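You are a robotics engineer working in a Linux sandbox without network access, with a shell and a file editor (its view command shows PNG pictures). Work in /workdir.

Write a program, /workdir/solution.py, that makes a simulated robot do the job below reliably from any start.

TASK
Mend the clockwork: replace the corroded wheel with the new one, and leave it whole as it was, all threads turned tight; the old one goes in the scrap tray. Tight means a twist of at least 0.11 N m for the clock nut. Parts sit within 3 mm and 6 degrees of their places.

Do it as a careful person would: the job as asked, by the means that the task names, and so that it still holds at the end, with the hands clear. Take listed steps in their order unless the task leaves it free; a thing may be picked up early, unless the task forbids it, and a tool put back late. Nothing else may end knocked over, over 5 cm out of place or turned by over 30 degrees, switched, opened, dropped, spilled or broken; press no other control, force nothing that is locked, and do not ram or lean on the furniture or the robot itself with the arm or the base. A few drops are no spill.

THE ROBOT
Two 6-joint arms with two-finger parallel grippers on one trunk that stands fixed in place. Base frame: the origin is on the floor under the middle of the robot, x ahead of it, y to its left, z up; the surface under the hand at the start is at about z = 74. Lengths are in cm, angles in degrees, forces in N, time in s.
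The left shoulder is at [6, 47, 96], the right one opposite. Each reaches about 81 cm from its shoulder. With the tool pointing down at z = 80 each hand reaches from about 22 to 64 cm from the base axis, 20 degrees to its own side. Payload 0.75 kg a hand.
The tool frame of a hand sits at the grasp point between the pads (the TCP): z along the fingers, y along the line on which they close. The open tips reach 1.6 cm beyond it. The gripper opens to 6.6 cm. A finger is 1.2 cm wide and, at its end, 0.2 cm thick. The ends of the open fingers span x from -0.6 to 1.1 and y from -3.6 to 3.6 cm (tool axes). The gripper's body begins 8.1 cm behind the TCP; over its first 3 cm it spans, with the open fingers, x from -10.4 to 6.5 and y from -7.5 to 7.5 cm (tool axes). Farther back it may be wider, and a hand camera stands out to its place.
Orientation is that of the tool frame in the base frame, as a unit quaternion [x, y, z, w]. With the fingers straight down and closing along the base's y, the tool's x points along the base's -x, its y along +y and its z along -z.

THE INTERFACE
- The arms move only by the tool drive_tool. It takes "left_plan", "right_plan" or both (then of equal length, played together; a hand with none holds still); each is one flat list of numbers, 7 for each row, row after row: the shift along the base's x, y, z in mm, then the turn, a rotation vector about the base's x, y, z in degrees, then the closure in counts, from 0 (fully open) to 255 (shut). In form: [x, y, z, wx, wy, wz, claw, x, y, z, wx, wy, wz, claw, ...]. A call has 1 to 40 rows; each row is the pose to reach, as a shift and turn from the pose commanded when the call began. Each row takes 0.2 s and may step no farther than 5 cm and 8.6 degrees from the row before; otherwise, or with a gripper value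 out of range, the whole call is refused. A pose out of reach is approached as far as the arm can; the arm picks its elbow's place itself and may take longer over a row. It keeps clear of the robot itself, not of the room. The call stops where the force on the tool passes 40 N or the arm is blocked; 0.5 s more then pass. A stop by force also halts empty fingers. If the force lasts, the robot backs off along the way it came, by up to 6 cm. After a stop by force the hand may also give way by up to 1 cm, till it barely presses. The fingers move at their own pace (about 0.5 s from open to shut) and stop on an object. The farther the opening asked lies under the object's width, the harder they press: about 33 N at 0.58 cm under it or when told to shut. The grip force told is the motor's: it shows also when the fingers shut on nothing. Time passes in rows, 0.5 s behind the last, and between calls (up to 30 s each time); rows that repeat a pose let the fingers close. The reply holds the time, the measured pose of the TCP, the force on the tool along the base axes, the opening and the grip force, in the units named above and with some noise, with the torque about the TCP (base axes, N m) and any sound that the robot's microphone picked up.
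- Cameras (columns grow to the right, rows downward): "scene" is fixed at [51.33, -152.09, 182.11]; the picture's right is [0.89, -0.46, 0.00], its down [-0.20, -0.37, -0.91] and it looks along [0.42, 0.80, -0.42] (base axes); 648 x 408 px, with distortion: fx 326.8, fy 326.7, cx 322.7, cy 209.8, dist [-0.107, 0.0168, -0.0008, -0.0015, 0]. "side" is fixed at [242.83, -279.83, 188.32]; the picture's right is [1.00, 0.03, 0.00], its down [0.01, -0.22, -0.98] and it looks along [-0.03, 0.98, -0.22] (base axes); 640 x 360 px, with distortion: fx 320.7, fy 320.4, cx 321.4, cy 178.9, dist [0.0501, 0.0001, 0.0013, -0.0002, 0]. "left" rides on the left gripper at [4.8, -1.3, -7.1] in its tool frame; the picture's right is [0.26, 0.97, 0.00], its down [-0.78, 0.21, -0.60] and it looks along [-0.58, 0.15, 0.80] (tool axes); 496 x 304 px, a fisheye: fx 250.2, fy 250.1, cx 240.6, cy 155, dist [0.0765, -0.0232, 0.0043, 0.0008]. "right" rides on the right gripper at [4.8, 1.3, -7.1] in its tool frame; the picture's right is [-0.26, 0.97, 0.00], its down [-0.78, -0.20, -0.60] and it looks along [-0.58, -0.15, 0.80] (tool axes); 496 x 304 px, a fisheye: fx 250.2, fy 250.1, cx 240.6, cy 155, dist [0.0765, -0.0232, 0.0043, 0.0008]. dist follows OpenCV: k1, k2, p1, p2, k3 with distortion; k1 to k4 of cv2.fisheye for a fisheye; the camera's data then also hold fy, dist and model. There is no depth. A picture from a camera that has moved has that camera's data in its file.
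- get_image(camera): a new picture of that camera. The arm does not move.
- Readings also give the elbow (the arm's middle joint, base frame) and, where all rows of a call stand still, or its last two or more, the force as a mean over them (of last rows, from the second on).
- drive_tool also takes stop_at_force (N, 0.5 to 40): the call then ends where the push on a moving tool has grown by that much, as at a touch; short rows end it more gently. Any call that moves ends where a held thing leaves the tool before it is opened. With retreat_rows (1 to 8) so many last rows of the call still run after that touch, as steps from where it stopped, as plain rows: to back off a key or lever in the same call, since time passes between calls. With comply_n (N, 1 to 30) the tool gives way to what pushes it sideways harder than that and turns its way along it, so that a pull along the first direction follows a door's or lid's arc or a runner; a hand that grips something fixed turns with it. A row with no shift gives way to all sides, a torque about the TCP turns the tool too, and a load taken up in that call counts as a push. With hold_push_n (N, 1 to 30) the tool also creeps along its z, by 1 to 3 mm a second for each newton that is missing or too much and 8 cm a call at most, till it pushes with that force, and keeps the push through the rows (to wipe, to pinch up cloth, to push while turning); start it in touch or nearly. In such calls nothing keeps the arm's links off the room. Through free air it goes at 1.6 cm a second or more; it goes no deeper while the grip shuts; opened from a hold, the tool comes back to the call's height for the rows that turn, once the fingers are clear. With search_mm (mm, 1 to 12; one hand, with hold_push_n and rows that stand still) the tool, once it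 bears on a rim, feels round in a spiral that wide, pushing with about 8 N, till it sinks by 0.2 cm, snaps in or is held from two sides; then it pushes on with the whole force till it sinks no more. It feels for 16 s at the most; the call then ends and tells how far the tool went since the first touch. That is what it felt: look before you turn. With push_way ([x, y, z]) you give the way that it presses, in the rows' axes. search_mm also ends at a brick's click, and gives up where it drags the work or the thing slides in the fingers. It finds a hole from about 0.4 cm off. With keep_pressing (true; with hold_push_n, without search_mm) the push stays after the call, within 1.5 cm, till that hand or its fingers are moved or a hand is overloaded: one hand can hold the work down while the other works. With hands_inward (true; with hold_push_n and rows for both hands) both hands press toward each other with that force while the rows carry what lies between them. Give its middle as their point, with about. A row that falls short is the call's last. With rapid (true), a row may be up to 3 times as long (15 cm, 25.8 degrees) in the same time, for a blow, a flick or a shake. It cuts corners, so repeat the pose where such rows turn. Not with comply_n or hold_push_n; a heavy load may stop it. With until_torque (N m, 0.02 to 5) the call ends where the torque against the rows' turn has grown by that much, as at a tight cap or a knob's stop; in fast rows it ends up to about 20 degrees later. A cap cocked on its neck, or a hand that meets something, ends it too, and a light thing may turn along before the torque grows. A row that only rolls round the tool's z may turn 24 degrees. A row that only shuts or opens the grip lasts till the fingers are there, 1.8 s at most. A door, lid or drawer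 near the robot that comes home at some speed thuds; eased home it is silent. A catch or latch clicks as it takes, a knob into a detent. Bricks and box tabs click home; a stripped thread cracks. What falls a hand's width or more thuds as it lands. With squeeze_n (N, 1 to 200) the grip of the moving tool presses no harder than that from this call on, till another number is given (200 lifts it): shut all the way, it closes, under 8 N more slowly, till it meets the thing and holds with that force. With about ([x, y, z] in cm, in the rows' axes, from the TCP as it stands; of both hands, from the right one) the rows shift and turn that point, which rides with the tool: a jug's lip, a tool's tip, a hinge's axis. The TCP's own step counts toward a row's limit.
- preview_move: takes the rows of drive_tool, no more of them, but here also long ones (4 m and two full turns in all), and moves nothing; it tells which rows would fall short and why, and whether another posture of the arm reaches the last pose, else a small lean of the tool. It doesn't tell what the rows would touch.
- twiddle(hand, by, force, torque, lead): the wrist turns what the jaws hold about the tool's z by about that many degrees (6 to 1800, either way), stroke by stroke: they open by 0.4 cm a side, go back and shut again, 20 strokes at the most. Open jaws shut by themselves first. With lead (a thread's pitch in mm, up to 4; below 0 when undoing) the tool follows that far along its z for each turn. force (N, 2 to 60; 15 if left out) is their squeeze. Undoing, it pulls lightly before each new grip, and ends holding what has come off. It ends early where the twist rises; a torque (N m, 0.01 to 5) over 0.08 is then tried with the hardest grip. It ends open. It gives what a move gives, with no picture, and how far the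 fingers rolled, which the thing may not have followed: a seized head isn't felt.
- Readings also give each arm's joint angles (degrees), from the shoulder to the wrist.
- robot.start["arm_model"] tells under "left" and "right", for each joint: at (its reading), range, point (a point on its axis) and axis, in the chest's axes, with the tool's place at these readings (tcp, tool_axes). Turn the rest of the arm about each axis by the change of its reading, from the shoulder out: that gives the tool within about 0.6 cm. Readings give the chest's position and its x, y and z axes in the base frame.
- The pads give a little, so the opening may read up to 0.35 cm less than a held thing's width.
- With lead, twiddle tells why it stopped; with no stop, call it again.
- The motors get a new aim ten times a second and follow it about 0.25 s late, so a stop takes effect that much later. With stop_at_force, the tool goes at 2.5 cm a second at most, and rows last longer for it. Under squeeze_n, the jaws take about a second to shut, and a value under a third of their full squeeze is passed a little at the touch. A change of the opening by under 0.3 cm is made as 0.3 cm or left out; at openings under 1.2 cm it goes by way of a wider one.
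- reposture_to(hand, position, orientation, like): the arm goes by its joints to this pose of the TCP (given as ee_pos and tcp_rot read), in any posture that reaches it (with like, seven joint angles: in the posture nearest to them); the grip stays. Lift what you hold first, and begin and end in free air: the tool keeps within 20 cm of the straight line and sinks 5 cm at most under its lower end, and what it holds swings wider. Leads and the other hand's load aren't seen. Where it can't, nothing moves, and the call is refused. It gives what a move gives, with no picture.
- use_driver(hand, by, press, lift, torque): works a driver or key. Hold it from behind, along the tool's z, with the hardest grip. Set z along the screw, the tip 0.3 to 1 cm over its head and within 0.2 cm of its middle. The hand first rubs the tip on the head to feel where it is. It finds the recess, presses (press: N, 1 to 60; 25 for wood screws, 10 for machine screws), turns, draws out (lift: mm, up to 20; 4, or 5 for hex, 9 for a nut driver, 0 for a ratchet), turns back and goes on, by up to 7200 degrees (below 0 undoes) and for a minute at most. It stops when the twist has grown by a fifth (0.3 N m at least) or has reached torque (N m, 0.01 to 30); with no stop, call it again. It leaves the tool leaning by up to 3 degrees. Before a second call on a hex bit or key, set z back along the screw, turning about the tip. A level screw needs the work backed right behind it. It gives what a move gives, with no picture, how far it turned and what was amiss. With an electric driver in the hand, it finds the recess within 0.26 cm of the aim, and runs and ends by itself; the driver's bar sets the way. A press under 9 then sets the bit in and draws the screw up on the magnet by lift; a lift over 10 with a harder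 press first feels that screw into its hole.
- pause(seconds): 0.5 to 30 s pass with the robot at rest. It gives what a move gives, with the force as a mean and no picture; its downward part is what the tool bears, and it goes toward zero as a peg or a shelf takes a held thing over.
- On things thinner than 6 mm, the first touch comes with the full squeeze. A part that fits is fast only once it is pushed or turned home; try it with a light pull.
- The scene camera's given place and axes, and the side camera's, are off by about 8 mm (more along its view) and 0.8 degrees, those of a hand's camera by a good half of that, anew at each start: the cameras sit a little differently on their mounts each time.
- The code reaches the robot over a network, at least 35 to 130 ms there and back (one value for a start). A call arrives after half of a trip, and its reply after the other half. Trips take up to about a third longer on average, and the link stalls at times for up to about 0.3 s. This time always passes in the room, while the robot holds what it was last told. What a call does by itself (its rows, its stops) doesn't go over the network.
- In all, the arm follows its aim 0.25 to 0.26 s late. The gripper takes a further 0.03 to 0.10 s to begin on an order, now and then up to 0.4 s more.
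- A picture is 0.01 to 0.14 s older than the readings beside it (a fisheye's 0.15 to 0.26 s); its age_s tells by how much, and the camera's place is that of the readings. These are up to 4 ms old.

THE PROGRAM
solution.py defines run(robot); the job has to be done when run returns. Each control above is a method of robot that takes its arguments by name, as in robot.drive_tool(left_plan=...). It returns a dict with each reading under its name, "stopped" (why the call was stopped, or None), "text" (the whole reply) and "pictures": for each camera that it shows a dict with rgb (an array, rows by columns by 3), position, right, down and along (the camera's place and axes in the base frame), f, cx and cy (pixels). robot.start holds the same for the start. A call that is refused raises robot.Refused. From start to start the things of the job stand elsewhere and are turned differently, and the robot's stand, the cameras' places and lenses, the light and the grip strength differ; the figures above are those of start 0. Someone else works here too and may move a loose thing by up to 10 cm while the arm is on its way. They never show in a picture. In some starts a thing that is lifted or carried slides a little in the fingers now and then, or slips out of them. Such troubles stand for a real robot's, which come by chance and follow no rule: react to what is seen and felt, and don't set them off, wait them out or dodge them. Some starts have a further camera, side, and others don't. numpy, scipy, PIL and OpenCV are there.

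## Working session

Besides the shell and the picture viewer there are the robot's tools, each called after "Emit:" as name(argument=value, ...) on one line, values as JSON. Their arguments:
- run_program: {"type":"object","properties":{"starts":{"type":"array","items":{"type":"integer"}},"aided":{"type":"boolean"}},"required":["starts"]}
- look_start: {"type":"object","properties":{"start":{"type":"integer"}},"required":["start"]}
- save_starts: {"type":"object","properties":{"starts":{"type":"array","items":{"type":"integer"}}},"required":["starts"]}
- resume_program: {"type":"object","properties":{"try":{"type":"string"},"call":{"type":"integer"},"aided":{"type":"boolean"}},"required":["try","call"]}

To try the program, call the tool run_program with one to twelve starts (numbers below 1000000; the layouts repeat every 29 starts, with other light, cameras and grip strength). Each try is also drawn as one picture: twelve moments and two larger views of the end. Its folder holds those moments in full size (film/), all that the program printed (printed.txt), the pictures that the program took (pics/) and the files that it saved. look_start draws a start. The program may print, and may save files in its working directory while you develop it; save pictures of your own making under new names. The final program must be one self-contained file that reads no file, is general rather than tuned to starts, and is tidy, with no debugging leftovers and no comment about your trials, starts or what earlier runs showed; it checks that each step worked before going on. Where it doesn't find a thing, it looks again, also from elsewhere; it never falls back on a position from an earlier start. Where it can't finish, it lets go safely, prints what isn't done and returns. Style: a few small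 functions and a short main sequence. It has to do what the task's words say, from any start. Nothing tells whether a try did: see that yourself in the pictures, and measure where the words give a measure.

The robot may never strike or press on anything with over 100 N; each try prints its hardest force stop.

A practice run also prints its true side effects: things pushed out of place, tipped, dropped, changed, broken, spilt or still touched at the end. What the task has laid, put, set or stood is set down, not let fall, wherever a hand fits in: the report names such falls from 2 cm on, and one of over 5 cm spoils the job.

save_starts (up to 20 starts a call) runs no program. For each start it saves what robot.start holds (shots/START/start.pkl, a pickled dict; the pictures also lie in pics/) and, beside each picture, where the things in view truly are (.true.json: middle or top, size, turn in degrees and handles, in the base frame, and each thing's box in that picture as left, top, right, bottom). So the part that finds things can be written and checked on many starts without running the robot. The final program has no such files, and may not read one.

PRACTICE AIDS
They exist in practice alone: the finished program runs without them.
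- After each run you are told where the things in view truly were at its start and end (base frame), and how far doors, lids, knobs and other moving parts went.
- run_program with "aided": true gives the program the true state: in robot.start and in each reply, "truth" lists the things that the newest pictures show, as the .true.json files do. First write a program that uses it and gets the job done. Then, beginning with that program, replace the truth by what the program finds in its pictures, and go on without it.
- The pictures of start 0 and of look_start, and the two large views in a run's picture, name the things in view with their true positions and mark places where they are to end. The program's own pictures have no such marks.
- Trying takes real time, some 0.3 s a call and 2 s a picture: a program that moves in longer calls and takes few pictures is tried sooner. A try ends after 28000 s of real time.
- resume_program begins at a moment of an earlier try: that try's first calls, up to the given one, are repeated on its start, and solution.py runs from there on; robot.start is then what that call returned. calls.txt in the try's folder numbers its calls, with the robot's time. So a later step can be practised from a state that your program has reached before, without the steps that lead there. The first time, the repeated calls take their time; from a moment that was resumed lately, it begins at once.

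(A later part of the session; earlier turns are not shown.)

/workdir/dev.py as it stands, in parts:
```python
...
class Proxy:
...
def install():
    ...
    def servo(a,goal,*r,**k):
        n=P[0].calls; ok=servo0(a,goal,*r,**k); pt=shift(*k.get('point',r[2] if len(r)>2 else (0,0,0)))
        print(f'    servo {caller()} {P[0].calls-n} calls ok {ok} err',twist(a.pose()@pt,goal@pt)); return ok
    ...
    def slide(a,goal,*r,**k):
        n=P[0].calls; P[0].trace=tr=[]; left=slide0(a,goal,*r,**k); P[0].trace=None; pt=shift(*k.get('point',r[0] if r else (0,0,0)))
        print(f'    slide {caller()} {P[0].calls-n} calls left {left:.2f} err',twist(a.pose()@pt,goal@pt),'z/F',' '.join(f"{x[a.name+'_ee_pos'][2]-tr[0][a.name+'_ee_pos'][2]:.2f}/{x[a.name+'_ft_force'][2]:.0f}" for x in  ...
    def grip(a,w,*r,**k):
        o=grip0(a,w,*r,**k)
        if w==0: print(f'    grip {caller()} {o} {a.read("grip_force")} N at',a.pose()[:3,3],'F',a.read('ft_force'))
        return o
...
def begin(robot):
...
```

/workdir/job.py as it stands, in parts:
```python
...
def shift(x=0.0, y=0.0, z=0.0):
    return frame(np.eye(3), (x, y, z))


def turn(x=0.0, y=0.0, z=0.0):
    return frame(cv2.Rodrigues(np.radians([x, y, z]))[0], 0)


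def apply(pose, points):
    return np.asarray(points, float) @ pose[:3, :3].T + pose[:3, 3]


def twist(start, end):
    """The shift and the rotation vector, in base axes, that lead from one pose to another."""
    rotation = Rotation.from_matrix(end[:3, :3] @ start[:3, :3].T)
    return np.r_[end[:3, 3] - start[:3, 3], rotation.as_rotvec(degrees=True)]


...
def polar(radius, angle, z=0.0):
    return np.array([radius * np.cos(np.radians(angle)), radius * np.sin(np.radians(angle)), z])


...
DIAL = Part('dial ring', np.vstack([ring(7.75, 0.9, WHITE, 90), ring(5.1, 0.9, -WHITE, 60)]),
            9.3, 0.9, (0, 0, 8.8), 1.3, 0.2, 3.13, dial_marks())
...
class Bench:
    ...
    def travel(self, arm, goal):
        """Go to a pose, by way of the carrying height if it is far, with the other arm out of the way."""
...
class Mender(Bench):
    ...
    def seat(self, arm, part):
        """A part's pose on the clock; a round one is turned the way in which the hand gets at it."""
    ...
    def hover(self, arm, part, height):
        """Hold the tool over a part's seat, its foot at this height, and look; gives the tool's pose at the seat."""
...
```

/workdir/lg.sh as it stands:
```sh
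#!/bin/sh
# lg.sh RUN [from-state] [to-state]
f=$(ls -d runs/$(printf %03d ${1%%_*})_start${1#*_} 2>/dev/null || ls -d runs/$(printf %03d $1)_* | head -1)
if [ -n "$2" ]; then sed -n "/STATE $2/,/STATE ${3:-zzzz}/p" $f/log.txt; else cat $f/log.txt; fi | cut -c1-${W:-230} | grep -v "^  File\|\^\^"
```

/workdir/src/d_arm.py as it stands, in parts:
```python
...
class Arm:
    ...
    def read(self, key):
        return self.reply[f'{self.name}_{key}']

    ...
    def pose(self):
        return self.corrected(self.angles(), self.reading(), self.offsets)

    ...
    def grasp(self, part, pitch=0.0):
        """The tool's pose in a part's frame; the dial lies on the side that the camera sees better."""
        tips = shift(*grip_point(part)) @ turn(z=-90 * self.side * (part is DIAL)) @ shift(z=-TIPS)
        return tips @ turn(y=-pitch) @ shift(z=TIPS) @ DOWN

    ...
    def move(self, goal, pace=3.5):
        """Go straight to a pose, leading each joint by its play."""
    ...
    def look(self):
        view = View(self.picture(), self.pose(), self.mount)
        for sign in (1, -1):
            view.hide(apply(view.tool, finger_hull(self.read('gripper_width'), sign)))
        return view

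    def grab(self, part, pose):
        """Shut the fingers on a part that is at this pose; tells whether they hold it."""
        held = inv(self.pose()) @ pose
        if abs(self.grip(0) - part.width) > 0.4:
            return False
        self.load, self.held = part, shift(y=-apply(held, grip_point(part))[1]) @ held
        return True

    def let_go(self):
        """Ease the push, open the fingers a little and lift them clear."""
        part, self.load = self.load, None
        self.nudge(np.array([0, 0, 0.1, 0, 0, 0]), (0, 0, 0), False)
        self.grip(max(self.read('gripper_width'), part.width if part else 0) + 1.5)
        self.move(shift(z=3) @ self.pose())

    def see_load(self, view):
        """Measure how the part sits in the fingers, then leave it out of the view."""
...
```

```bash
cd /workdir && W=250 ./lg.sh 31 | grep -v "truth [nmcsh]\|search\|servo lift\|grip grab" | sed 's/lift_off<take_off//; s/settle<see_load<see_clock/load/; s/see_clock<//' | head -80
```

```text
resumed /workdir/runs/026_start3/state_off_hour_hand.pkl
      truth dial ring [43.6, -9.3, 83.2] yaw -18 tilt 0 z [82.8, 83.7]
  [0] fit hover<lift_off share 0.98 at [43.15 -8.6  73.94] yaw -17.8 tilt 0.1 moved [-0.11  0.19 -0.06  0.01 -0.09  0.03]
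    slide  4 calls left 0.01 err [-0.06 -0.01 -0.01  0.26 -0.15  0.32] z/F 0.00/-0 -0.18/1 -0.53/0 -0.79/0
    slide  12 calls left 0.00 err [ 0.19 -0.19  0.    0.66 -0.82  0.86] z/F 0.00/-5 0.05/-6 0.42/-5 0.57/-5 0.63/-6 0.72/-6 0.95/-6 1.19/-6 1.44/-6 1.71/-6 1.89/-6 2.08/-5
    servo aim<mount 1 calls ok None err [ 0.21 -0.1   0.02 -0.79  0.92  0.27]
      truth dial ring [43.3, -9.6, 89.1] yaw -22 tilt 6 z [87.7, 90.4]
  [1] fit load share 0.95 at [42.86 -8.84 88.49] yaw -19.2 tilt 5.5 moved [-0.02 -0.2  -0.25 -5.56  3.66 -1.11]
  [1] fit load share 0.97 at [42.86 -8.84 88.52] yaw -21.6 tilt 5.6 moved [-0.01 -0.01  0.02 -0.17 -0.05  0.14]
  [1] fit mount share 0.96 at [42.92 -8.48 73.91] yaw -17.6 tilt 0.0 moved [-0.21  0.12 -0.09  0.    0.03  0.21]
    servo aim<mount 1 calls ok None err [ 0.04  0.03 -0.08 -0.36  0.14 -0.03]
      truth dial ring [43.3, -9.2, 85.4] yaw -18 tilt 0 z [84.9, 85.9]
  [2] fit load share 1.00 at [42.88 -8.51 84.86] yaw -17.6 tilt 0.4 moved [ 0.    0.   -0.01  0.01  0.09 -0.01]
  [2] fit load share 0.99 at [42.88 -8.51 84.87] yaw -17.6 tilt 0.3 moved [ 0.    0.    0.01 -0.05  0.02 -0.01]
  [2] fit mount share 0.81 at [43.09 -8.48 73.97] yaw -17.6 tilt 0.0 moved [ 0.17 -0.   -0.03 -0.    0.01 -0.01]
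    servo aim<mount 1 calls ok None err [ 0.01 -0.01 -0.01 -0.99  0.53 -0.04]
    slide mount 9 calls left 0.27 err [-0.12  0.04 -0.27 -1.38  0.99 -0.31] z/F 0.00/-0 -0.38/-1 -0.58/-1 -0.77/2 -1.13/-1 -1.41/-1 -1.58/-0 -1.74/2 -1.74/8
      truth dial ring [43.6, -9.3, 83.3] yaw -18 tilt 0 z [82.8, 83.8]
  [3] fit load share 0.95 at [43.18 -8.59 82.69] yaw -17.6 tilt 0.4 moved [-0.01 -0.04 -0.02 -1.33  0.63 -0.26]
  [3] fit load share 0.99 at [43.18 -8.6  82.71] yaw -18.0 tilt 0.4 moved [-0.   -0.01  0.01  0.02 -0.07  0.03]
  [3] fit mount share 0.79 at [43.17 -8.64 73.98] yaw -17.7 tilt 0.0 moved [ 0.09 -0.16 -0.02 -0.01 -0.   -0.06]
GAPS [-0.   -0.01 -0.02] [ 0.04  0.08 -0.08] [-0.05  0.08 -0.14]
=== STATE c0 t=374.9 calls 44
      truth dial ring [43.6, -9.3, 83.2] yaw -18 tilt 0 z [82.8, 83.7]
  [4] fit hover<lift_off share 0.98 at [43.16 -8.58 73.92] yaw -18.0 tilt 0.1 moved [-0.02  0.07 -0.08 -0.04 -0.1  -0.33]
    slide  4 calls left -0.17 err [-0.02  0.08  0.17  0.37 -0.59 -0.13] z/F 0.00/0 -0.18/-0 -0.52/0 -0.86/-0
    slide  7 calls left 1.12 err [ 0.05 -0.02  1.12  0.02  0.14 -0.28] z/F 0.00/-4 0.23/-6 0.41/-6 0.66/-6 0.85/-7 0.92/-9 0.92/-11
    slide  10 calls left 0.04 err [-0.02  0.   -0.04 -1.23  0.96  0.28] z/F 0.00/-5 -0.01/-2 -0.28/-2 -0.39/1 -0.47/-0 -0.48/0 -0.51/2 -0.67/1 -0.77/2 -0.93/2
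  [5] fit hover<lift_off share 0.99 at [43.13 -8.6  73.95] yaw -18.0 tilt 0.0 moved [-0.02 -0.02 -0.05 -0.01  0.01 -0.02]
    slide  3 calls left 0.01 err [-0.04  0.06 -0.01  0.66 -0.46  0.09] z/F 0.00/1 -0.16/1 -0.47/0
    slide  10 calls left 0.28 err [ 0.29 -0.21  0.28 -0.24  0.08 -0.36] z/F 0.00/-4 0.30/-5 0.35/-6 0.70/-5 0.93/-4 1.15/-5 1.37/-6 1.57/-8 1.59/-10 1.61/-13
    slide  11 calls left 0.88 err [ 0.2  -0.04 -0.88 -1.87  1.05 -0.42] z/F 0.00/-7 -0.04/-4 -0.14/-4 -0.52/-2 -0.52/-2 -0.61/0 -0.77/1 -0.81/1 -0.86/3 -0.89/6 -0.96/8
      truth dial ring [43.7, -9.3, 83.2] yaw -18 tilt 0 z [82.8, 83.7]
  [6] fit hover<lift_off share 0.98 at [43.16 -8.61 73.92] yaw -17.9 tilt 0.1 moved [ 0.03 -0.02 -0.08  0.04  0.04  0.11]
    slide  6 calls left 0.03 err [-0.15  0.   -0.03  0.22 -0.33 -0.11] z/F 0.00/2 -0.34/1 -0.35/-1 -0.36/1 -0.53/1 -0.72/0
    slide  13 calls left -0.01 err [ 0.15 -0.05 -0.01  0.79 -0.59 -0.04] z/F 0.00/-4 0.21/-3 0.42/-3 0.43/-4 0.55/-5 0.67/-6 0.93/-6 1.19/-5 1.43/-5 1.65/-4 1.95/-5 2.04/-6 2.12/-5
    servo aim<mount 1 calls ok None err [-0.   -0.09 -0.01 -0.63  0.49 -0.  ]
      truth dial ring [43.6, -9.4, 89.3] yaw -19 tilt 4 z [88.2, 90.4]
  [7] fit load share 0.96 at [43.16 -8.69 88.73] yaw -18.5 tilt 3.3 moved [ 0.02 -0.1  -0.08 -3.42  2.29 -0.54]
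  [7] fit load share 1.00 at [43.16 -8.69 88.74] yaw -19.1 tilt 3.5 moved [ 0.01  0.01  0.02 -0.16  0.13 -0.13]
  [7] fit mount share 0.90 at [43.01 -8.57 73.86] yaw -17.7 tilt 0.0 moved [-0.15  0.05 -0.14  0.01  0.05  0.23]
    servo aim<mount 1 calls ok None err [-0.04  0.1  -0.03 -0.72  0.08 -0.07]
      truth dial ring [43.6, -9.4, 85.4] yaw -18 tilt 1 z [84.8, 85.9]
  [8] fit load share 1.00 at [43.05 -8.67 84.77] yaw -17.6 tilt 0.8 moved [-0.    0.   -0.02  0.06 -0.03 -0.01]
  [8] fit load share 1.00 at [43.05 -8.67 84.78] yaw -17.6 tilt 0.7 moved [ 0.   -0.    0.02 -0.08  0.09  0.02]
  [8] fit mount share 0.75 at [43.27 -8.69 73.95] yaw -17.8 tilt 0.0 moved [ 0.25 -0.12 -0.05 -0.    0.01 -0.13]
    servo aim<mount 8 calls ok None err [ 0.    0.03  0.02 -0.59 -0.19 -0.05]
    slide mount 10 calls left 0.30 err [ 0.07 -0.09 -0.3  -1.33  1.1   0.47] z/F 0.00/-3 -0.35/-2 -0.64/-0 -0.72/1 -0.77/2 -1.16/-0 -1.32/1 -1.57/1 -1.77/2 -1.78/8
      truth dial ring [43.6, -9.3, 83.3] yaw -18 tilt 0 z [82.8, 83.7]
  [9] fit load share 1.00 at [43.19 -8.61 82.69] yaw -18.3 tilt 0.3 moved [-0.   -0.   -0.02 -1.32  0.83  0.  ]
  [9] fit load share 0.99 at [43.2  -8.61 82.7 ] yaw -18.2 tilt 0.3 moved [-0.   -0.01  0.01  0.01 -0.06  0.09]
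  [9] fit mount share 0.60 at [43.18 -8.65 73.99] yaw -17.7 tilt 0.0 moved [-0.09  0.04 -0.01 -0.01  0.    0.13]
GAPS [ 0.   -0.04 -0.04] [ 0.07  0.09 -0.1 ] [-0.06  0.09 -0.13]
=== STATE c1 t=474.5 calls 161
      truth dial ring [43.6, -9.3, 83.2] yaw -18 tilt 0 z [82.8, 83.7]
  [10] fit hover<lift_off share 0.97 at [43.17 -8.62 73.93] yaw -18.0 tilt 0.1 moved [-0.03  0.03 -0.07 -0.02 -0.08 -0.33]
    slide  5 calls left -0.22 err [ 0.11  0.05  0.22  0.43 -0.42  0.13] z/F 0.00/0 -0.20/1 -0.40/1 -0.59/1 -0.97/0
    slide  8 calls left 1.03 err [ 0.04 -0.04  1.03  0.51 -0.36 -0.39] z/F 0.00/-4 0.15/-6 0.40/-5 0.51/-6 0.66/-5 0.77/-6 1.06/-9 1.07/-12
    slide  12 calls left 0.03 err [-0.03 -0.02 -0.03 -0.89  1.05  0.84] z/F 0.00/-7 -0.04/-4 -0.29/-3 -0.42/-3 -0.48/-1 -0.58/-0 -0.65/0 -0.71/0 -0.80/0 -0.86/0 -0.93/2 -1.05/3
  [11] fit hover<lift_off share 0.97 at [43.14 -8.59 73.94] yaw -18.0 tilt 0.0 moved [-0.01  0.02 -0.06  0.04 -0.   -0.01]
    slide  5 calls left 0.05 err [-0.05 -0.04 -0.05  0.83 -0.65 -0.18] z/F 0.00/1 -0.06/1 -0.39/1 -0.25/0 -0.55/0
    slide  7 calls left 1.05 err [ 0.06 -0.02  1.05 -0.21  0.26 -0.37] z/F 0.00/-5 0.24/-6 0.46/-6 0.59/-6 0.87/-6 1.00/-8 1.04/-13
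    slide  10 calls left 0.05 err [ 0.01  0.01 -0.05 -1.32  0.89  0.44] z/F 0.00/-9 -0.07/-2 -0.35/-1 -0.45/-1 -0.55/0 -0.59/1 -0.74/1 -0.82/1 -0.88/3 -1.02/4
  [12] fit hover<lift_off share 0.97 at [43.11 -8.55 73.94] yaw -17.9 tilt 0.0 moved [-0.03  0.04 -0.06  0.02  0.03  0.14]
    slide  4 calls left 0.02 err [-0.03 -0.05 -0.02  0.52  0.   -0.08] z/F 0.00/1 -0.19/1 -0.50/1 -0.57/0
    slide  8 calls left 1.04 err [ 0.05 -0.02  1.04 -0.11  0.33 -0.37] z/F 0.00/-5 0.30/-5 0.37/-6 0.58/-6 0.80/-6 1.02/-8 1.07/-10 1.06/-14
    slide  11 calls left 0.03 err [ 0.02  0.06 -0.03 -1.37  1.55  0.7 ] z/F 0.00/-6 -0.07/-5 -0.33/-3 -0.37/-2 -0.47/-1 -0.56/-0 -0.63/0 -0.74/0 -0.87/0 -0.94/0 -1.02/1
  [13] fit hover<lift_off share 0.97 at [43.13 -8.57 73.95] yaw -17.9 tilt 0.1 moved [ 0.02 -0.02 -0.05  0.07 -0.01 -0.  ]
    slide  5 calls left -0.14 err [ 0.07  0.09  0.14  0.49 -0.5   0.25] z/F 0.00/0 -0.22/1 -0.42/1 -0.50/0 -0.71/0
    slide  11 calls left 0.03 err [ 0.14 -0.21  0.03  0.63 -0.57 -0.13] z/F 0.00/-4 0.26/-5 0.44/-5 0.54/-5 0.57/-5 0.71/-6 1.17/-5 1.46/-5 1.61/-5 1.86/-5 2.07/-5
    servo aim<mount 1 calls ok None err [ 0.01  0.04 -0.04 -0.53  0.56  0.16]
      truth dial ring [43.5, -9.7, 89.1] yaw -20 tilt 6 z [87.5, 90.7]
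  [14] fit load share 0.95 at [43.03 -9.01 88.52] yaw -19.5 tilt 6.2 moved [-0.04 -0.23 -0.15 -5.35  4.56 -1.39]
  [14] fit load share 0.96 at [43.02 -9.01 88.54] yaw -20.5 tilt 6.3 moved [-0.   -0.01  0.02 -0.04  0.04  0.08]
  [14] fit mount share 0.96 at [42.99 -8.59 73.93] yaw -17.7 tilt 0.0 moved [-0.13 -0.01 -0.07  0.    0.02  0.21]
    servo aim<mount 1 calls ok None err [ 0.08  0.03  0.02 -0.34  0.09 -0.24]
      truth dial ring [43.4, -9.3, 85.4] yaw -18 tilt 0 z [84.9, 85.9]
  [15] fit load share 0.98 at [42.92 -8.62 84.79] yaw -17.4 tilt 0.3 moved [ 0.    0.   -0.02 -0.08  0.09  0.02]
  [15] fit load share 0.99 at [42.92 -8.62 84.81] yaw -17.5 tilt 0.3 moved [ 0.   -0.    0.02 -0.01 -0.   -0.03]
  [15] fit mount share 0.79 at [43.13 -8.66 73.98] yaw -17.7 tilt 0.0 moved [ 0.13 -0.06 -0.02 -0.01  0.    0.02]
```

```bash
cd /workdir && cat > solution.py <<'E'
import sys; sys.path.insert(0,'/workdir')
from dev import *
import io
def quiet(): return contextlib.redirect_stdout(io.StringIO())
def report(b,a,g0,tag):
    with quiet(): ok=a.see_load(a.look())
    rel=inv(b.clock@shift(z=8.8))@a.pose()@a.held
    eyes=[apply(rel,polar(8.6,k))-polar(8.6,k) for k in (0,125,235)]
    R=b.clock[:3,:3].T; t=twist(g0@shift(z=1.1),a.pose()@shift(z=1.1)); i=lambda v:' '.join(f'{x*100:.0f}' for x in v)
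    print(tag,'tool',i(R@t[:3]),(R@t[3:]).round(1),'dial',twist(np.eye(4),rel)[3:].round(1),'eyes',' | '.join(i(e) for e in eyes),'F',(R@a.read('ft_force')).round(0))
    return eyes
def run(robot):
  with quiet(): b,_=begin(robot); a=b.worker
  for trial,(deep,tilt) in enumerate(((.7,3),(.7,5),(1.0,4))):
    with quiet():
        goal=shift(z=-deep)@b.hover(a,DIAL,13)
        a.grip(DIAL.width+1.5); a.servo(shift(z=1)@goal,.1); a.slide(goal); a.grab(DIAL,b.seat(a,DIAL))
    g0=a.pose(); report(b,a,g0,'grab')
    a.move(g0@shift(z=1)@turn(x=-tilt*a.side)@shift(z=-1)); report(b,a,g0,'tilt'); g1=a.pose()
    for k in range(5):
        with quiet(): a.slide(shift(z=.25)@a.pose(),force=30,free=.2*(k==0))
        e=report(b,a,g0,'up')
        if a.read('ft_force')[2]<-11 or min(x[2] for x in e)>.7: break
    with quiet(): a.slide(g1,free=.2); a.let_go()
E
```

```text
(no output)
```

Emit:
resume_program(try="026_start3", call=258, aided=true)

```text
start 3: the program ran to its end; ended at 441 s after 138 calls; force stops 0; side effects: dial ring is still touched; picture: runs/032_start3/film.png
truly, at the start (base frame, cm): clock movement middle [43.0, -9.1, 80.8], turned -108.0 degrees; hour wheel middle [43.0, -9.1, 83.3], turned -108.0 degrees; new wheel middle [37.1, 14.3, 74.9], turned -37.0 degrees; dial ring middle [43.6, -9.3, 83.2], turned -108.0 degrees; minute hand middle [46.1, -10.1, 85.8], turned -108.0 degrees; hour hand middle [45.2, -9.8, 84.7], turned -108.0 degrees; clock nut middle [43.0, -9.1, 87.1], turned -108.0 degrees; corroded wheel middle [41.1, -5.4, 81.7], turned -108.0 degrees; scrap tray top [52.0, -36.0, 74.4], turned -90.0 degrees; scrap tray middle [52.0, -36.0, 75.2], turned -90.0 degrees
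truly, at the end (base frame, cm): clock movement middle [43.0, -9.1, 80.8], turned -108.0 degrees; hour wheel middle [43.0, -9.1, 83.3], turned -109.0 degrees; new wheel middle [37.1, 14.3, 74.9], turned -37.0 degrees; dial ring middle [43.7, -9.3, 83.2], turned -108.0 degrees; minute hand middle [35.6, -28.3, 74.5], turned -56.0 degrees; hour hand middle [47.9, -48.3, 74.5], turned -91.0 degrees; clock nut middle [29.8, -26.3, 74.7], turned 14.0 degrees; corroded wheel middle [41.1, -5.4, 81.7], turned -108.0 degrees; scrap tray top [52.0, -36.0, 74.4], turned -90.0 degrees; scrap tray middle [52.0, -36.0, 75.2], turned -90.0 degrees; leaflet middle [71.3, -25.0, 87.3], turned -92.0 degrees
truly, parts that move: wool winder cone turns from 0 (shut) to 360 (open) degrees: 0 at the start, 0 to 0 on the way, 0 at the end
grab tool 0 0 0 [0. 0. 0.] dial [-0.   0.  -0.2] eyes 4 -2 -8 | 6 2 -9 | 2 2 -8 F [-1. -4.  1.]
tilt tool -1 1 -7 [-0.6 -2.8  0.2] dial [-0.  -2.9 -0.2] eyes 1 -1 62 | 5 3 -6 | 1 3 -6 F [ 2.  4. -3.]
up tool -3 -1 14 [-0.8 -2.9  0.2] dial [-0.6 -2.8 -0.2] eyes -0 -5 82 | 4 0 8 | -2 0 22 F [-1. -3. -4.]
up tool -4 -0 37 [-1.1 -2.7  0.2] dial [-1.3 -2.5 -0.3] eyes -1 -7 95 | 5 0 21 | -4 1 52 F [ 2. -0. -7.]
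up tool -4 1 70 [-1.2 -2.8  0.2] dial [-1.7 -2.4 -0.4] eyes -0 -8 127 | 6 0 49 | -5 1 90 F [ 0.  0. -6.]
up tool -8 3 96 [-1.1 -2.7  0.2] dial [-2.7 -2.  -0.7] eyes -4 -15 139 | 6 0 59 | -13 2 126 F [ 1.  0. -6.]
up tool -10 7 133 [-1.  -2.8  0.3] dial [-3.3 -1.8 -0.8] eyes -6 -14 171 | 6 3 88 | -16 6 169 F [ 0.  1. -4.]
grab tool 0 0 0 [0. 0. 0.] dial [ 0.1 -0.2 -0. ] eyes 6 -0 -1 | 6 1 -5 | 5 1 -8 F [ 0. -1.  5.]
tilt tool -1 -0 -10 [-0.2 -4.7  0.2] dial [ 0.1 -4.9 -0. ] eyes -1 -1 113 | 4 -1 -2 | 4 -1 -4 F [ 3.  3. -3.]
up tool 1 -1 17 [ 0.1 -4.9  0.2] dial [ 0.1 -4.9 -0.1] eyes 0 -4 140 | 6 -2 25 | 4 -2 23 F [ 2.  4. -6.]
up tool -1 -7 39 [-0.1 -4.9  0.3] dial [-0.5 -4.8 -0.1] eyes -0 -10 157 | 6 -9 39 | 3 -9 51 F [ 2.  4. -6.]
up tool -3 -6 63 [-0.2 -4.9  0.3] dial [-1.1 -4.5 -0.2] eyes -2 -10 174 | 5 -7 54 | -0 -7 81 F [ 1.  3. -5.]
up tool -13 -4 92 [-0.2 -4.8  0.3] dial [-2.1 -4.2 -0.4] eyes -11 -15 193 | -1 -7 69 | -14 -6 120 F [ 1.  2. -6.]
up tool -19 -1 119 [-0.1 -4.9  0.4] dial [-4.1 -3.5 -1.1] eyes -15 -30 201 | 3 -9 68 | -28 -5 167 F [ 0.  0. -5.]
grab tool 0 0 0 [0. 0. 0.] dial [-0.  -0.2 -0.1] eyes 1 -2 -7 | 2 1 -12 | -1 1 -12 F [-1. -3.  2.]
tilt tool 4 -2 -7 [-0.1 -3.6  0.2] dial [ 0.1 -3.7 -0.1] eyes 0 -6 79 | 5 -2 -7 | 1 -2 -10 F [ 2.  5. -3.]
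up tool 2 -0 28 [-0.6 -3.7  0.4] dial [-1.4 -3.4 -0.1] eyes -0 -2 104 | 4 -1 7 | -0 -0 42 F [-1. -4. -5.]
up tool -0 -1 52 [-0.7 -3.6  0.5] dial [-2.4 -2.9 -0.1] eyes -2 -3 116 | 2 -2 16 | -3 -1 76 F [ 0. -1. -5.]
up tool -5 0 77 [-1.1 -3.6  0.6] dial [-4.2 -2.4 -0.5] eyes -6 -11 126 | 2 -4 18 | -12 0 120 F [ 1. -0. -5.]
up tool -13 2 101 [-1.  -3.5  0.6] dial [-5.5 -0.4 -0.7] eyes -14 -20 101 | -5 -6 23 | -24 1 158 F [ 0. -0. -8.]
up tool -8 -1 123 [-1.4 -3.5  0.8] dial [-6.6 -0.4 -0.4] eyes -8 -10 113 | -3 -7 23 | -12 2 184 F [  2.   2. -18.]
```

```bash
cd /workdir && cat > solution.py <<'E'
import sys; sys.path.insert(0,'/workdir')
from dev import *
import io
def quiet(): return contextlib.redirect_stdout(io.StringIO())
def trial(b,a,deep=.7,tilt=4,ang=0,off=0,mode='steps',flip=0):
    with quiet():
        seat=b.seat(a,DIAL); goal=shift(z=-deep)@seat@turn(z=ang)@a.grasp(DIAL)@turn(z=flip)@shift(x=off)
        a.grip(DIAL.width+1.5); b.travel(a,shift(z=1.5)@goal); a.servo(shift(z=.8)@goal,.1,turned=.5); a.slide(goal); w=a.grip(0); a.load=DIAL; a.held=inv(a.pose())@seat
        g0=a.pose(); ax=(seat@turn(z=ang))[:3,1]*-tilt; p=apply(g0,(0,0,1))
        a.move(shift(*p)@turn(*ax)@shift(*-p)@g0); g1=a.pose()
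        if mode=='fast': a.move(shift(z=.9)@g1)
        else: a.slide(shift(z=.9)@g1,force=12,free=9 if mode=='hold' else .2)
        F=a.read('ft_force')[2]; a.see_load(a.look())
        rel=inv(seat)@a.pose()@a.held; eyes=[apply(rel,polar(8.6,k))[2] for k in (0,125,235)]
        R=seat[:3,:3].T; t=twist(g0@shift(z=1.1),a.pose()@shift(z=1.1))
        a.slide(g1,free=.2); a.load=None; a.grip(DIAL.width+1.5)
    return f'w{w} t{(R@t[:3]*100).round(0)} e{(np.array(eyes)*100).round(0)} F{F:.0f}'
def run(robot):
  with quiet(): b,_=begin(robot); a=b.worker; b.hover(a,DIAL,13)
  for kw in (dict(deep=.2),dict(deep=-.1),dict(mode='fast'),dict(mode='hold'),dict(ang=7.5),dict(ang=-7.5),dict(ang=-20),dict(off=.3),dict(off=-.3),dict(flip=180)):
    print(kw,*[trial(b,a,**kw) for _ in range(3)],sep=' | ')
E
```

```text
(no output)
```

Emit:
resume_program(try="026_start3", call=258, aided=true)

```text
start 3: the program ran to its end; ended at 1005 s after 782 calls; force stops 0; side effects: none; picture: runs/033_start3/film.png
truly, at the start (base frame, cm): clock movement middle [43.0, -9.1, 80.8], turned -108.0 degrees; hour wheel middle [43.0, -9.1, 83.3], turned -108.0 degrees; new wheel middle [37.1, 14.3, 74.9], turned -37.0 degrees; dial ring middle [43.6, -9.3, 83.2], turned -108.0 degrees; minute hand middle [46.1, -10.1, 85.8], turned -108.0 degrees; hour hand middle [45.2, -9.8, 84.7], turned -108.0 degrees; clock nut middle [43.0, -9.1, 87.1], turned -108.0 degrees; corroded wheel middle [41.1, -5.4, 81.7], turned -108.0 degrees; scrap tray top [52.0, -36.0, 74.4], turned -90.0 degrees; scrap tray middle [52.0, -36.0, 75.2], turned -90.0 degrees
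truly, at the end (base frame, cm): clock movement middle [43.0, -9.1, 80.8], turned -108.0 degrees; hour wheel middle [42.9, -9.1, 83.3], turned -109.0 degrees; new wheel middle [37.1, 14.3, 74.9], turned -37.0 degrees; dial ring middle [43.6, -9.3, 83.2], turned -108.0 degrees; minute hand middle [35.6, -28.3, 74.5], turned -56.0 degrees; hour hand middle [47.9, -48.3, 74.5], turned -91.0 degrees; clock nut middle [29.8, -26.3, 74.7], turned 14.0 degrees; corroded wheel middle [41.1, -5.4, 81.7], turned -108.0 degrees; scrap tray top [52.0, -36.0, 74.4], turned -90.0 degrees; scrap tray middle [52.0, -36.0, 75.2], turned -90.0 degrees; leaflet middle [71.3, -25.0, 87.3], turned -92.0 degrees
truly, parts that move: wool winder cone turns from 0 (shut) to 360 (open) degrees: 0 at the start, 0 to 0 on the way, 0 at the end
{'deep': 0.2} | w3.15 t[-23.   8.  98.] e[147.  39. 150.] F-4 | w3.11 t[-18.   5.  21.] e[137.   2. 139.] F-19 | w3.15 t[-22.   7. 101.] e[165.  50. 153.] F-5
{'deep': -0.1} | w3.15 t[-15.  -1.   3.] e[138.   0. 134.] F-14 | w3.11 t[-9.  2. 79.] e[165.  70.  92.] F-6 | w3.15 t[-6.  4. 84.] e[ 87.  -0. 145.] F-6
{'mode': 'fast'} | w3.11 t[-0.  2. 49.] e[127.  37.  65.] F-4 | w3.11 t[-4. -5. 46.] e[138.  35.  64.] F-6 | w3.11 t[ 4. -3. 43.] e[125.  30.  58.] F-5
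{'mode': 'hold'} | w3.11 t[-11.  -0.  87.] e[ 93.  17. 138.] F-5 | w3.11 t[-6. -7. 93.] e[160.  62. 124.] F-5 | w3.15 t[-7. -0. 78.] e[139.  38. 115.] F-5
{'ang': 7.5} | w2.96 t[-0.  0. 78.] e[106.  11. 123.] F-6 | w2.96 t[-14.   3.  93.] e[136.  32. 136.] F-5 | w2.96 t[-4. -4. 80.] e[103.   1. 133.] F-6
{'ang': -7.5} | w2.96 t[-2. -1. 81.] e[159.  80.  89.] F-5 | w3.0 t[ 1. -8. 78.] e[159.  60. 101.] F-6 | w3.07 t[-3.  2. 78.] e[123.  59.  77.] F-4
{'ang': -20} | w3.15 t[-12.   1.  90.] e[132.  46. 150.] F-4 | w3.15 t[-6. -7. 81.] e[143.  56. 123.] F-4 | w3.15 t[-8. -1. 95.] e[130.  52. 161.] F-4
{'off': 0.3} | w3.15 t[-17.   4.  99.] e[ 99.  35. 151.] F-5 | w3.15 t[-5.  2. 79.] e[107.   5. 141.] F-6 | w3.18 t[-9.  1. 86.] e[123.  23. 131.] F-4
{'off': -0.3} | w3.11 t[ 2. -4. 87.] e[175.  84. 101.] F-6 | w3.11 t[-2. -7. 84.] e[166.  78.  99.] F-5 | w3.11 t[-6. -5. 88.] e[176.  89.  96.] F-5
{'flip': 180} | w3.15 t[-4. -4. 80.] e[167.  76. 101.] F-6 | w3.15 t[-6. -8. 85.] e[180.  85. 104.] F-5 | w3.15 t[ -1. -11.  77.] e[174.  77.  95.] F-6
```

```bash
cd /workdir && python3 - <<'P'
s=open('solution.py').read()
i=s.index('  for kw in')
s=s[:i]+'''  for ang,deep,off in ((-7.5,.7,-.27),(7.5,.7,-.27),(0,.7,-.5),(-7.5,.7,-.5),(-7.5,.2,-.27),(0,.2,-.27),(-7.5,-.2,-.27),(0,-.2,-.27)):
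    print(ang,deep,off,*[trial(b,a,ang=ang,deep=deep,off=off) for _ in range(3)],sep=' | ')
'''
open('solution.py','w').write(s)
P
```

```text
(no output)
```

Emit:
resume_program(try="026_start3", call=258, aided=true)

```text
start 3: the program crashed; ended at 794 s after 542 calls; force stops 0; side effects: none; picture: runs/034_start3/film.png
truly, at the start (base frame, cm): clock movement middle [43.0, -9.1, 80.8], turned -108.0 degrees; hour wheel middle [43.0, -9.1, 83.3], turned -108.0 degrees; new wheel middle [37.1, 14.3, 74.9], turned -37.0 degrees; dial ring middle [43.6, -9.3, 83.2], turned -108.0 degrees; minute hand middle [46.1, -10.1, 85.8], turned -108.0 degrees; hour hand middle [45.2, -9.8, 84.7], turned -108.0 degrees; clock nut middle [43.0, -9.1, 87.1], turned -108.0 degrees; corroded wheel middle [41.1, -5.4, 81.7], turned -108.0 degrees; scrap tray top [52.0, -36.0, 74.4], turned -90.0 degrees; scrap tray middle [52.0, -36.0, 75.2], turned -90.0 degrees
truly, at the end (base frame, cm): clock movement middle [43.0, -9.1, 80.8], turned -108.0 degrees; hour wheel middle [43.0, -9.1, 83.3], turned -109.0 degrees; new wheel middle [37.1, 14.3, 74.9], turned -37.0 degrees; dial ring middle [43.6, -9.3, 83.2], turned -108.0 degrees; minute hand middle [35.6, -28.3, 74.5], turned -56.0 degrees; hour hand middle [47.9, -48.3, 74.5], turned -91.0 degrees; clock nut middle [29.8, -26.3, 74.7], turned 14.0 degrees; corroded wheel middle [41.1, -5.4, 81.7], turned -108.0 degrees; scrap tray top [52.0, -36.0, 74.4], turned -90.0 degrees; scrap tray middle [52.0, -36.0, 75.2], turned -90.0 degrees; leaflet middle [71.3, -25.0, 87.3], turned -92.0 degrees
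truly, parts that move: wool winder cone turns from 0 (shut) to 360 (open) degrees: 0 at the start, 0 to 0 on the way, 0 at the end
-7.5 | 0.7 | -0.27 | w3.0 t[ 1. -5. 78.] e[158.  93.  63.] F-6 | w2.96 t[ 3. -9. 82.] e[161.  86.  86.] F-7 | w2.96 t[ 5. -4. 82.] e[153.  82.  84.] F-5
7.5 | 0.7 | -0.27 | w2.96 t[-2. -4. 80.] e[160.  68.  95.] F-5 | w2.96 t[-2. -1. 81.] e[170.  74.  89.] F-5 | w2.96 t[-4. -4. 76.] e[103.  13. 122.] F-7
0 | 0.7 | -0.5 | w3.15 t[-0. -7. 84.] e[151.  93.  76.] F-6 | w3.15 t[-2. -7. 80.] e[153.  85.  76.] F-7 | w3.15 t[  0. -10.  85.] e[156.  85.  83.] F-8
-7.5 | 0.7 | -0.5 | w2.96 t[-2. -3. 79.] e[145.  85.  70.] F-7 | w2.96 t[  4. -10.  89.] e[150.  89.  89.] F-8 | w2.96 t[ 0. -2. 81.] e[133.  97.  60.] F-8
-7.5 | 0.2 | -0.27 | w2.96 t[-3. -2. 77.] e[115.  92.  57.] F-7 | w2.96 t[-4.  0. 81.] e[119.  92.  64.] F-7 | w2.96 t[-3. -2. 86.] e[147.  89.  86.] F-6
0 | 0.2 | -0.27 | w3.11 t[-3. -4. 79.] e[158.  63. 101.] F-7 | w3.11 t[-5. -8. 80.] e[151.  37. 124.] F-6 | w3.11 t[-7. -7. 78.] e[142.  30. 124.] F-7
Traceback (most recent call last):
  File "solution.py", line 21, in run
    print(ang,deep,off,*[trial(b,a,ang=ang,deep=deep,off=off) for _ in range(3)],sep=' | ')
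                         ~~~~~^^^^^^^^^^^^^^^^^^^^^^^^^^^^^^^
  File "solution.py", line 12, in trial
    else: a.slide(shift(z=.9)@g1,force=12,free=9 if mode=='hold' else .2)
          ~~~~~~~^^^^^^^^^^^^^^^^^^^^^^^^^^^^^^^^^^^^^^^^^^^^^^^^^^^^^^^^
  File "/workdir/dev.py", line 59, in slide
    n=P[0].calls; P[0].trace=tr=[]; left=slide0(a,goal,*r,**k); P[0].trace=None; pt=shift(*k.get('point',r[0] if r else (0,0,0)))
                                         ~~~~~~^^^^^^^^^^^^^^^
  File "/workdir/job.py", line 492, in slide
    self.drive([read @ np.linalg.solve(true, step)])
    ~~~~~~~~~~^^^^^^^^^^^^^^^^^^^^^^^^^^^^^^^^^^^^^^
  File "/workdir/job.py", line 413, in drive
    raise Lost(f'the {part.name} slipped out of the fingers')
job.Lost: the dial ring slipped out of the fingers
```

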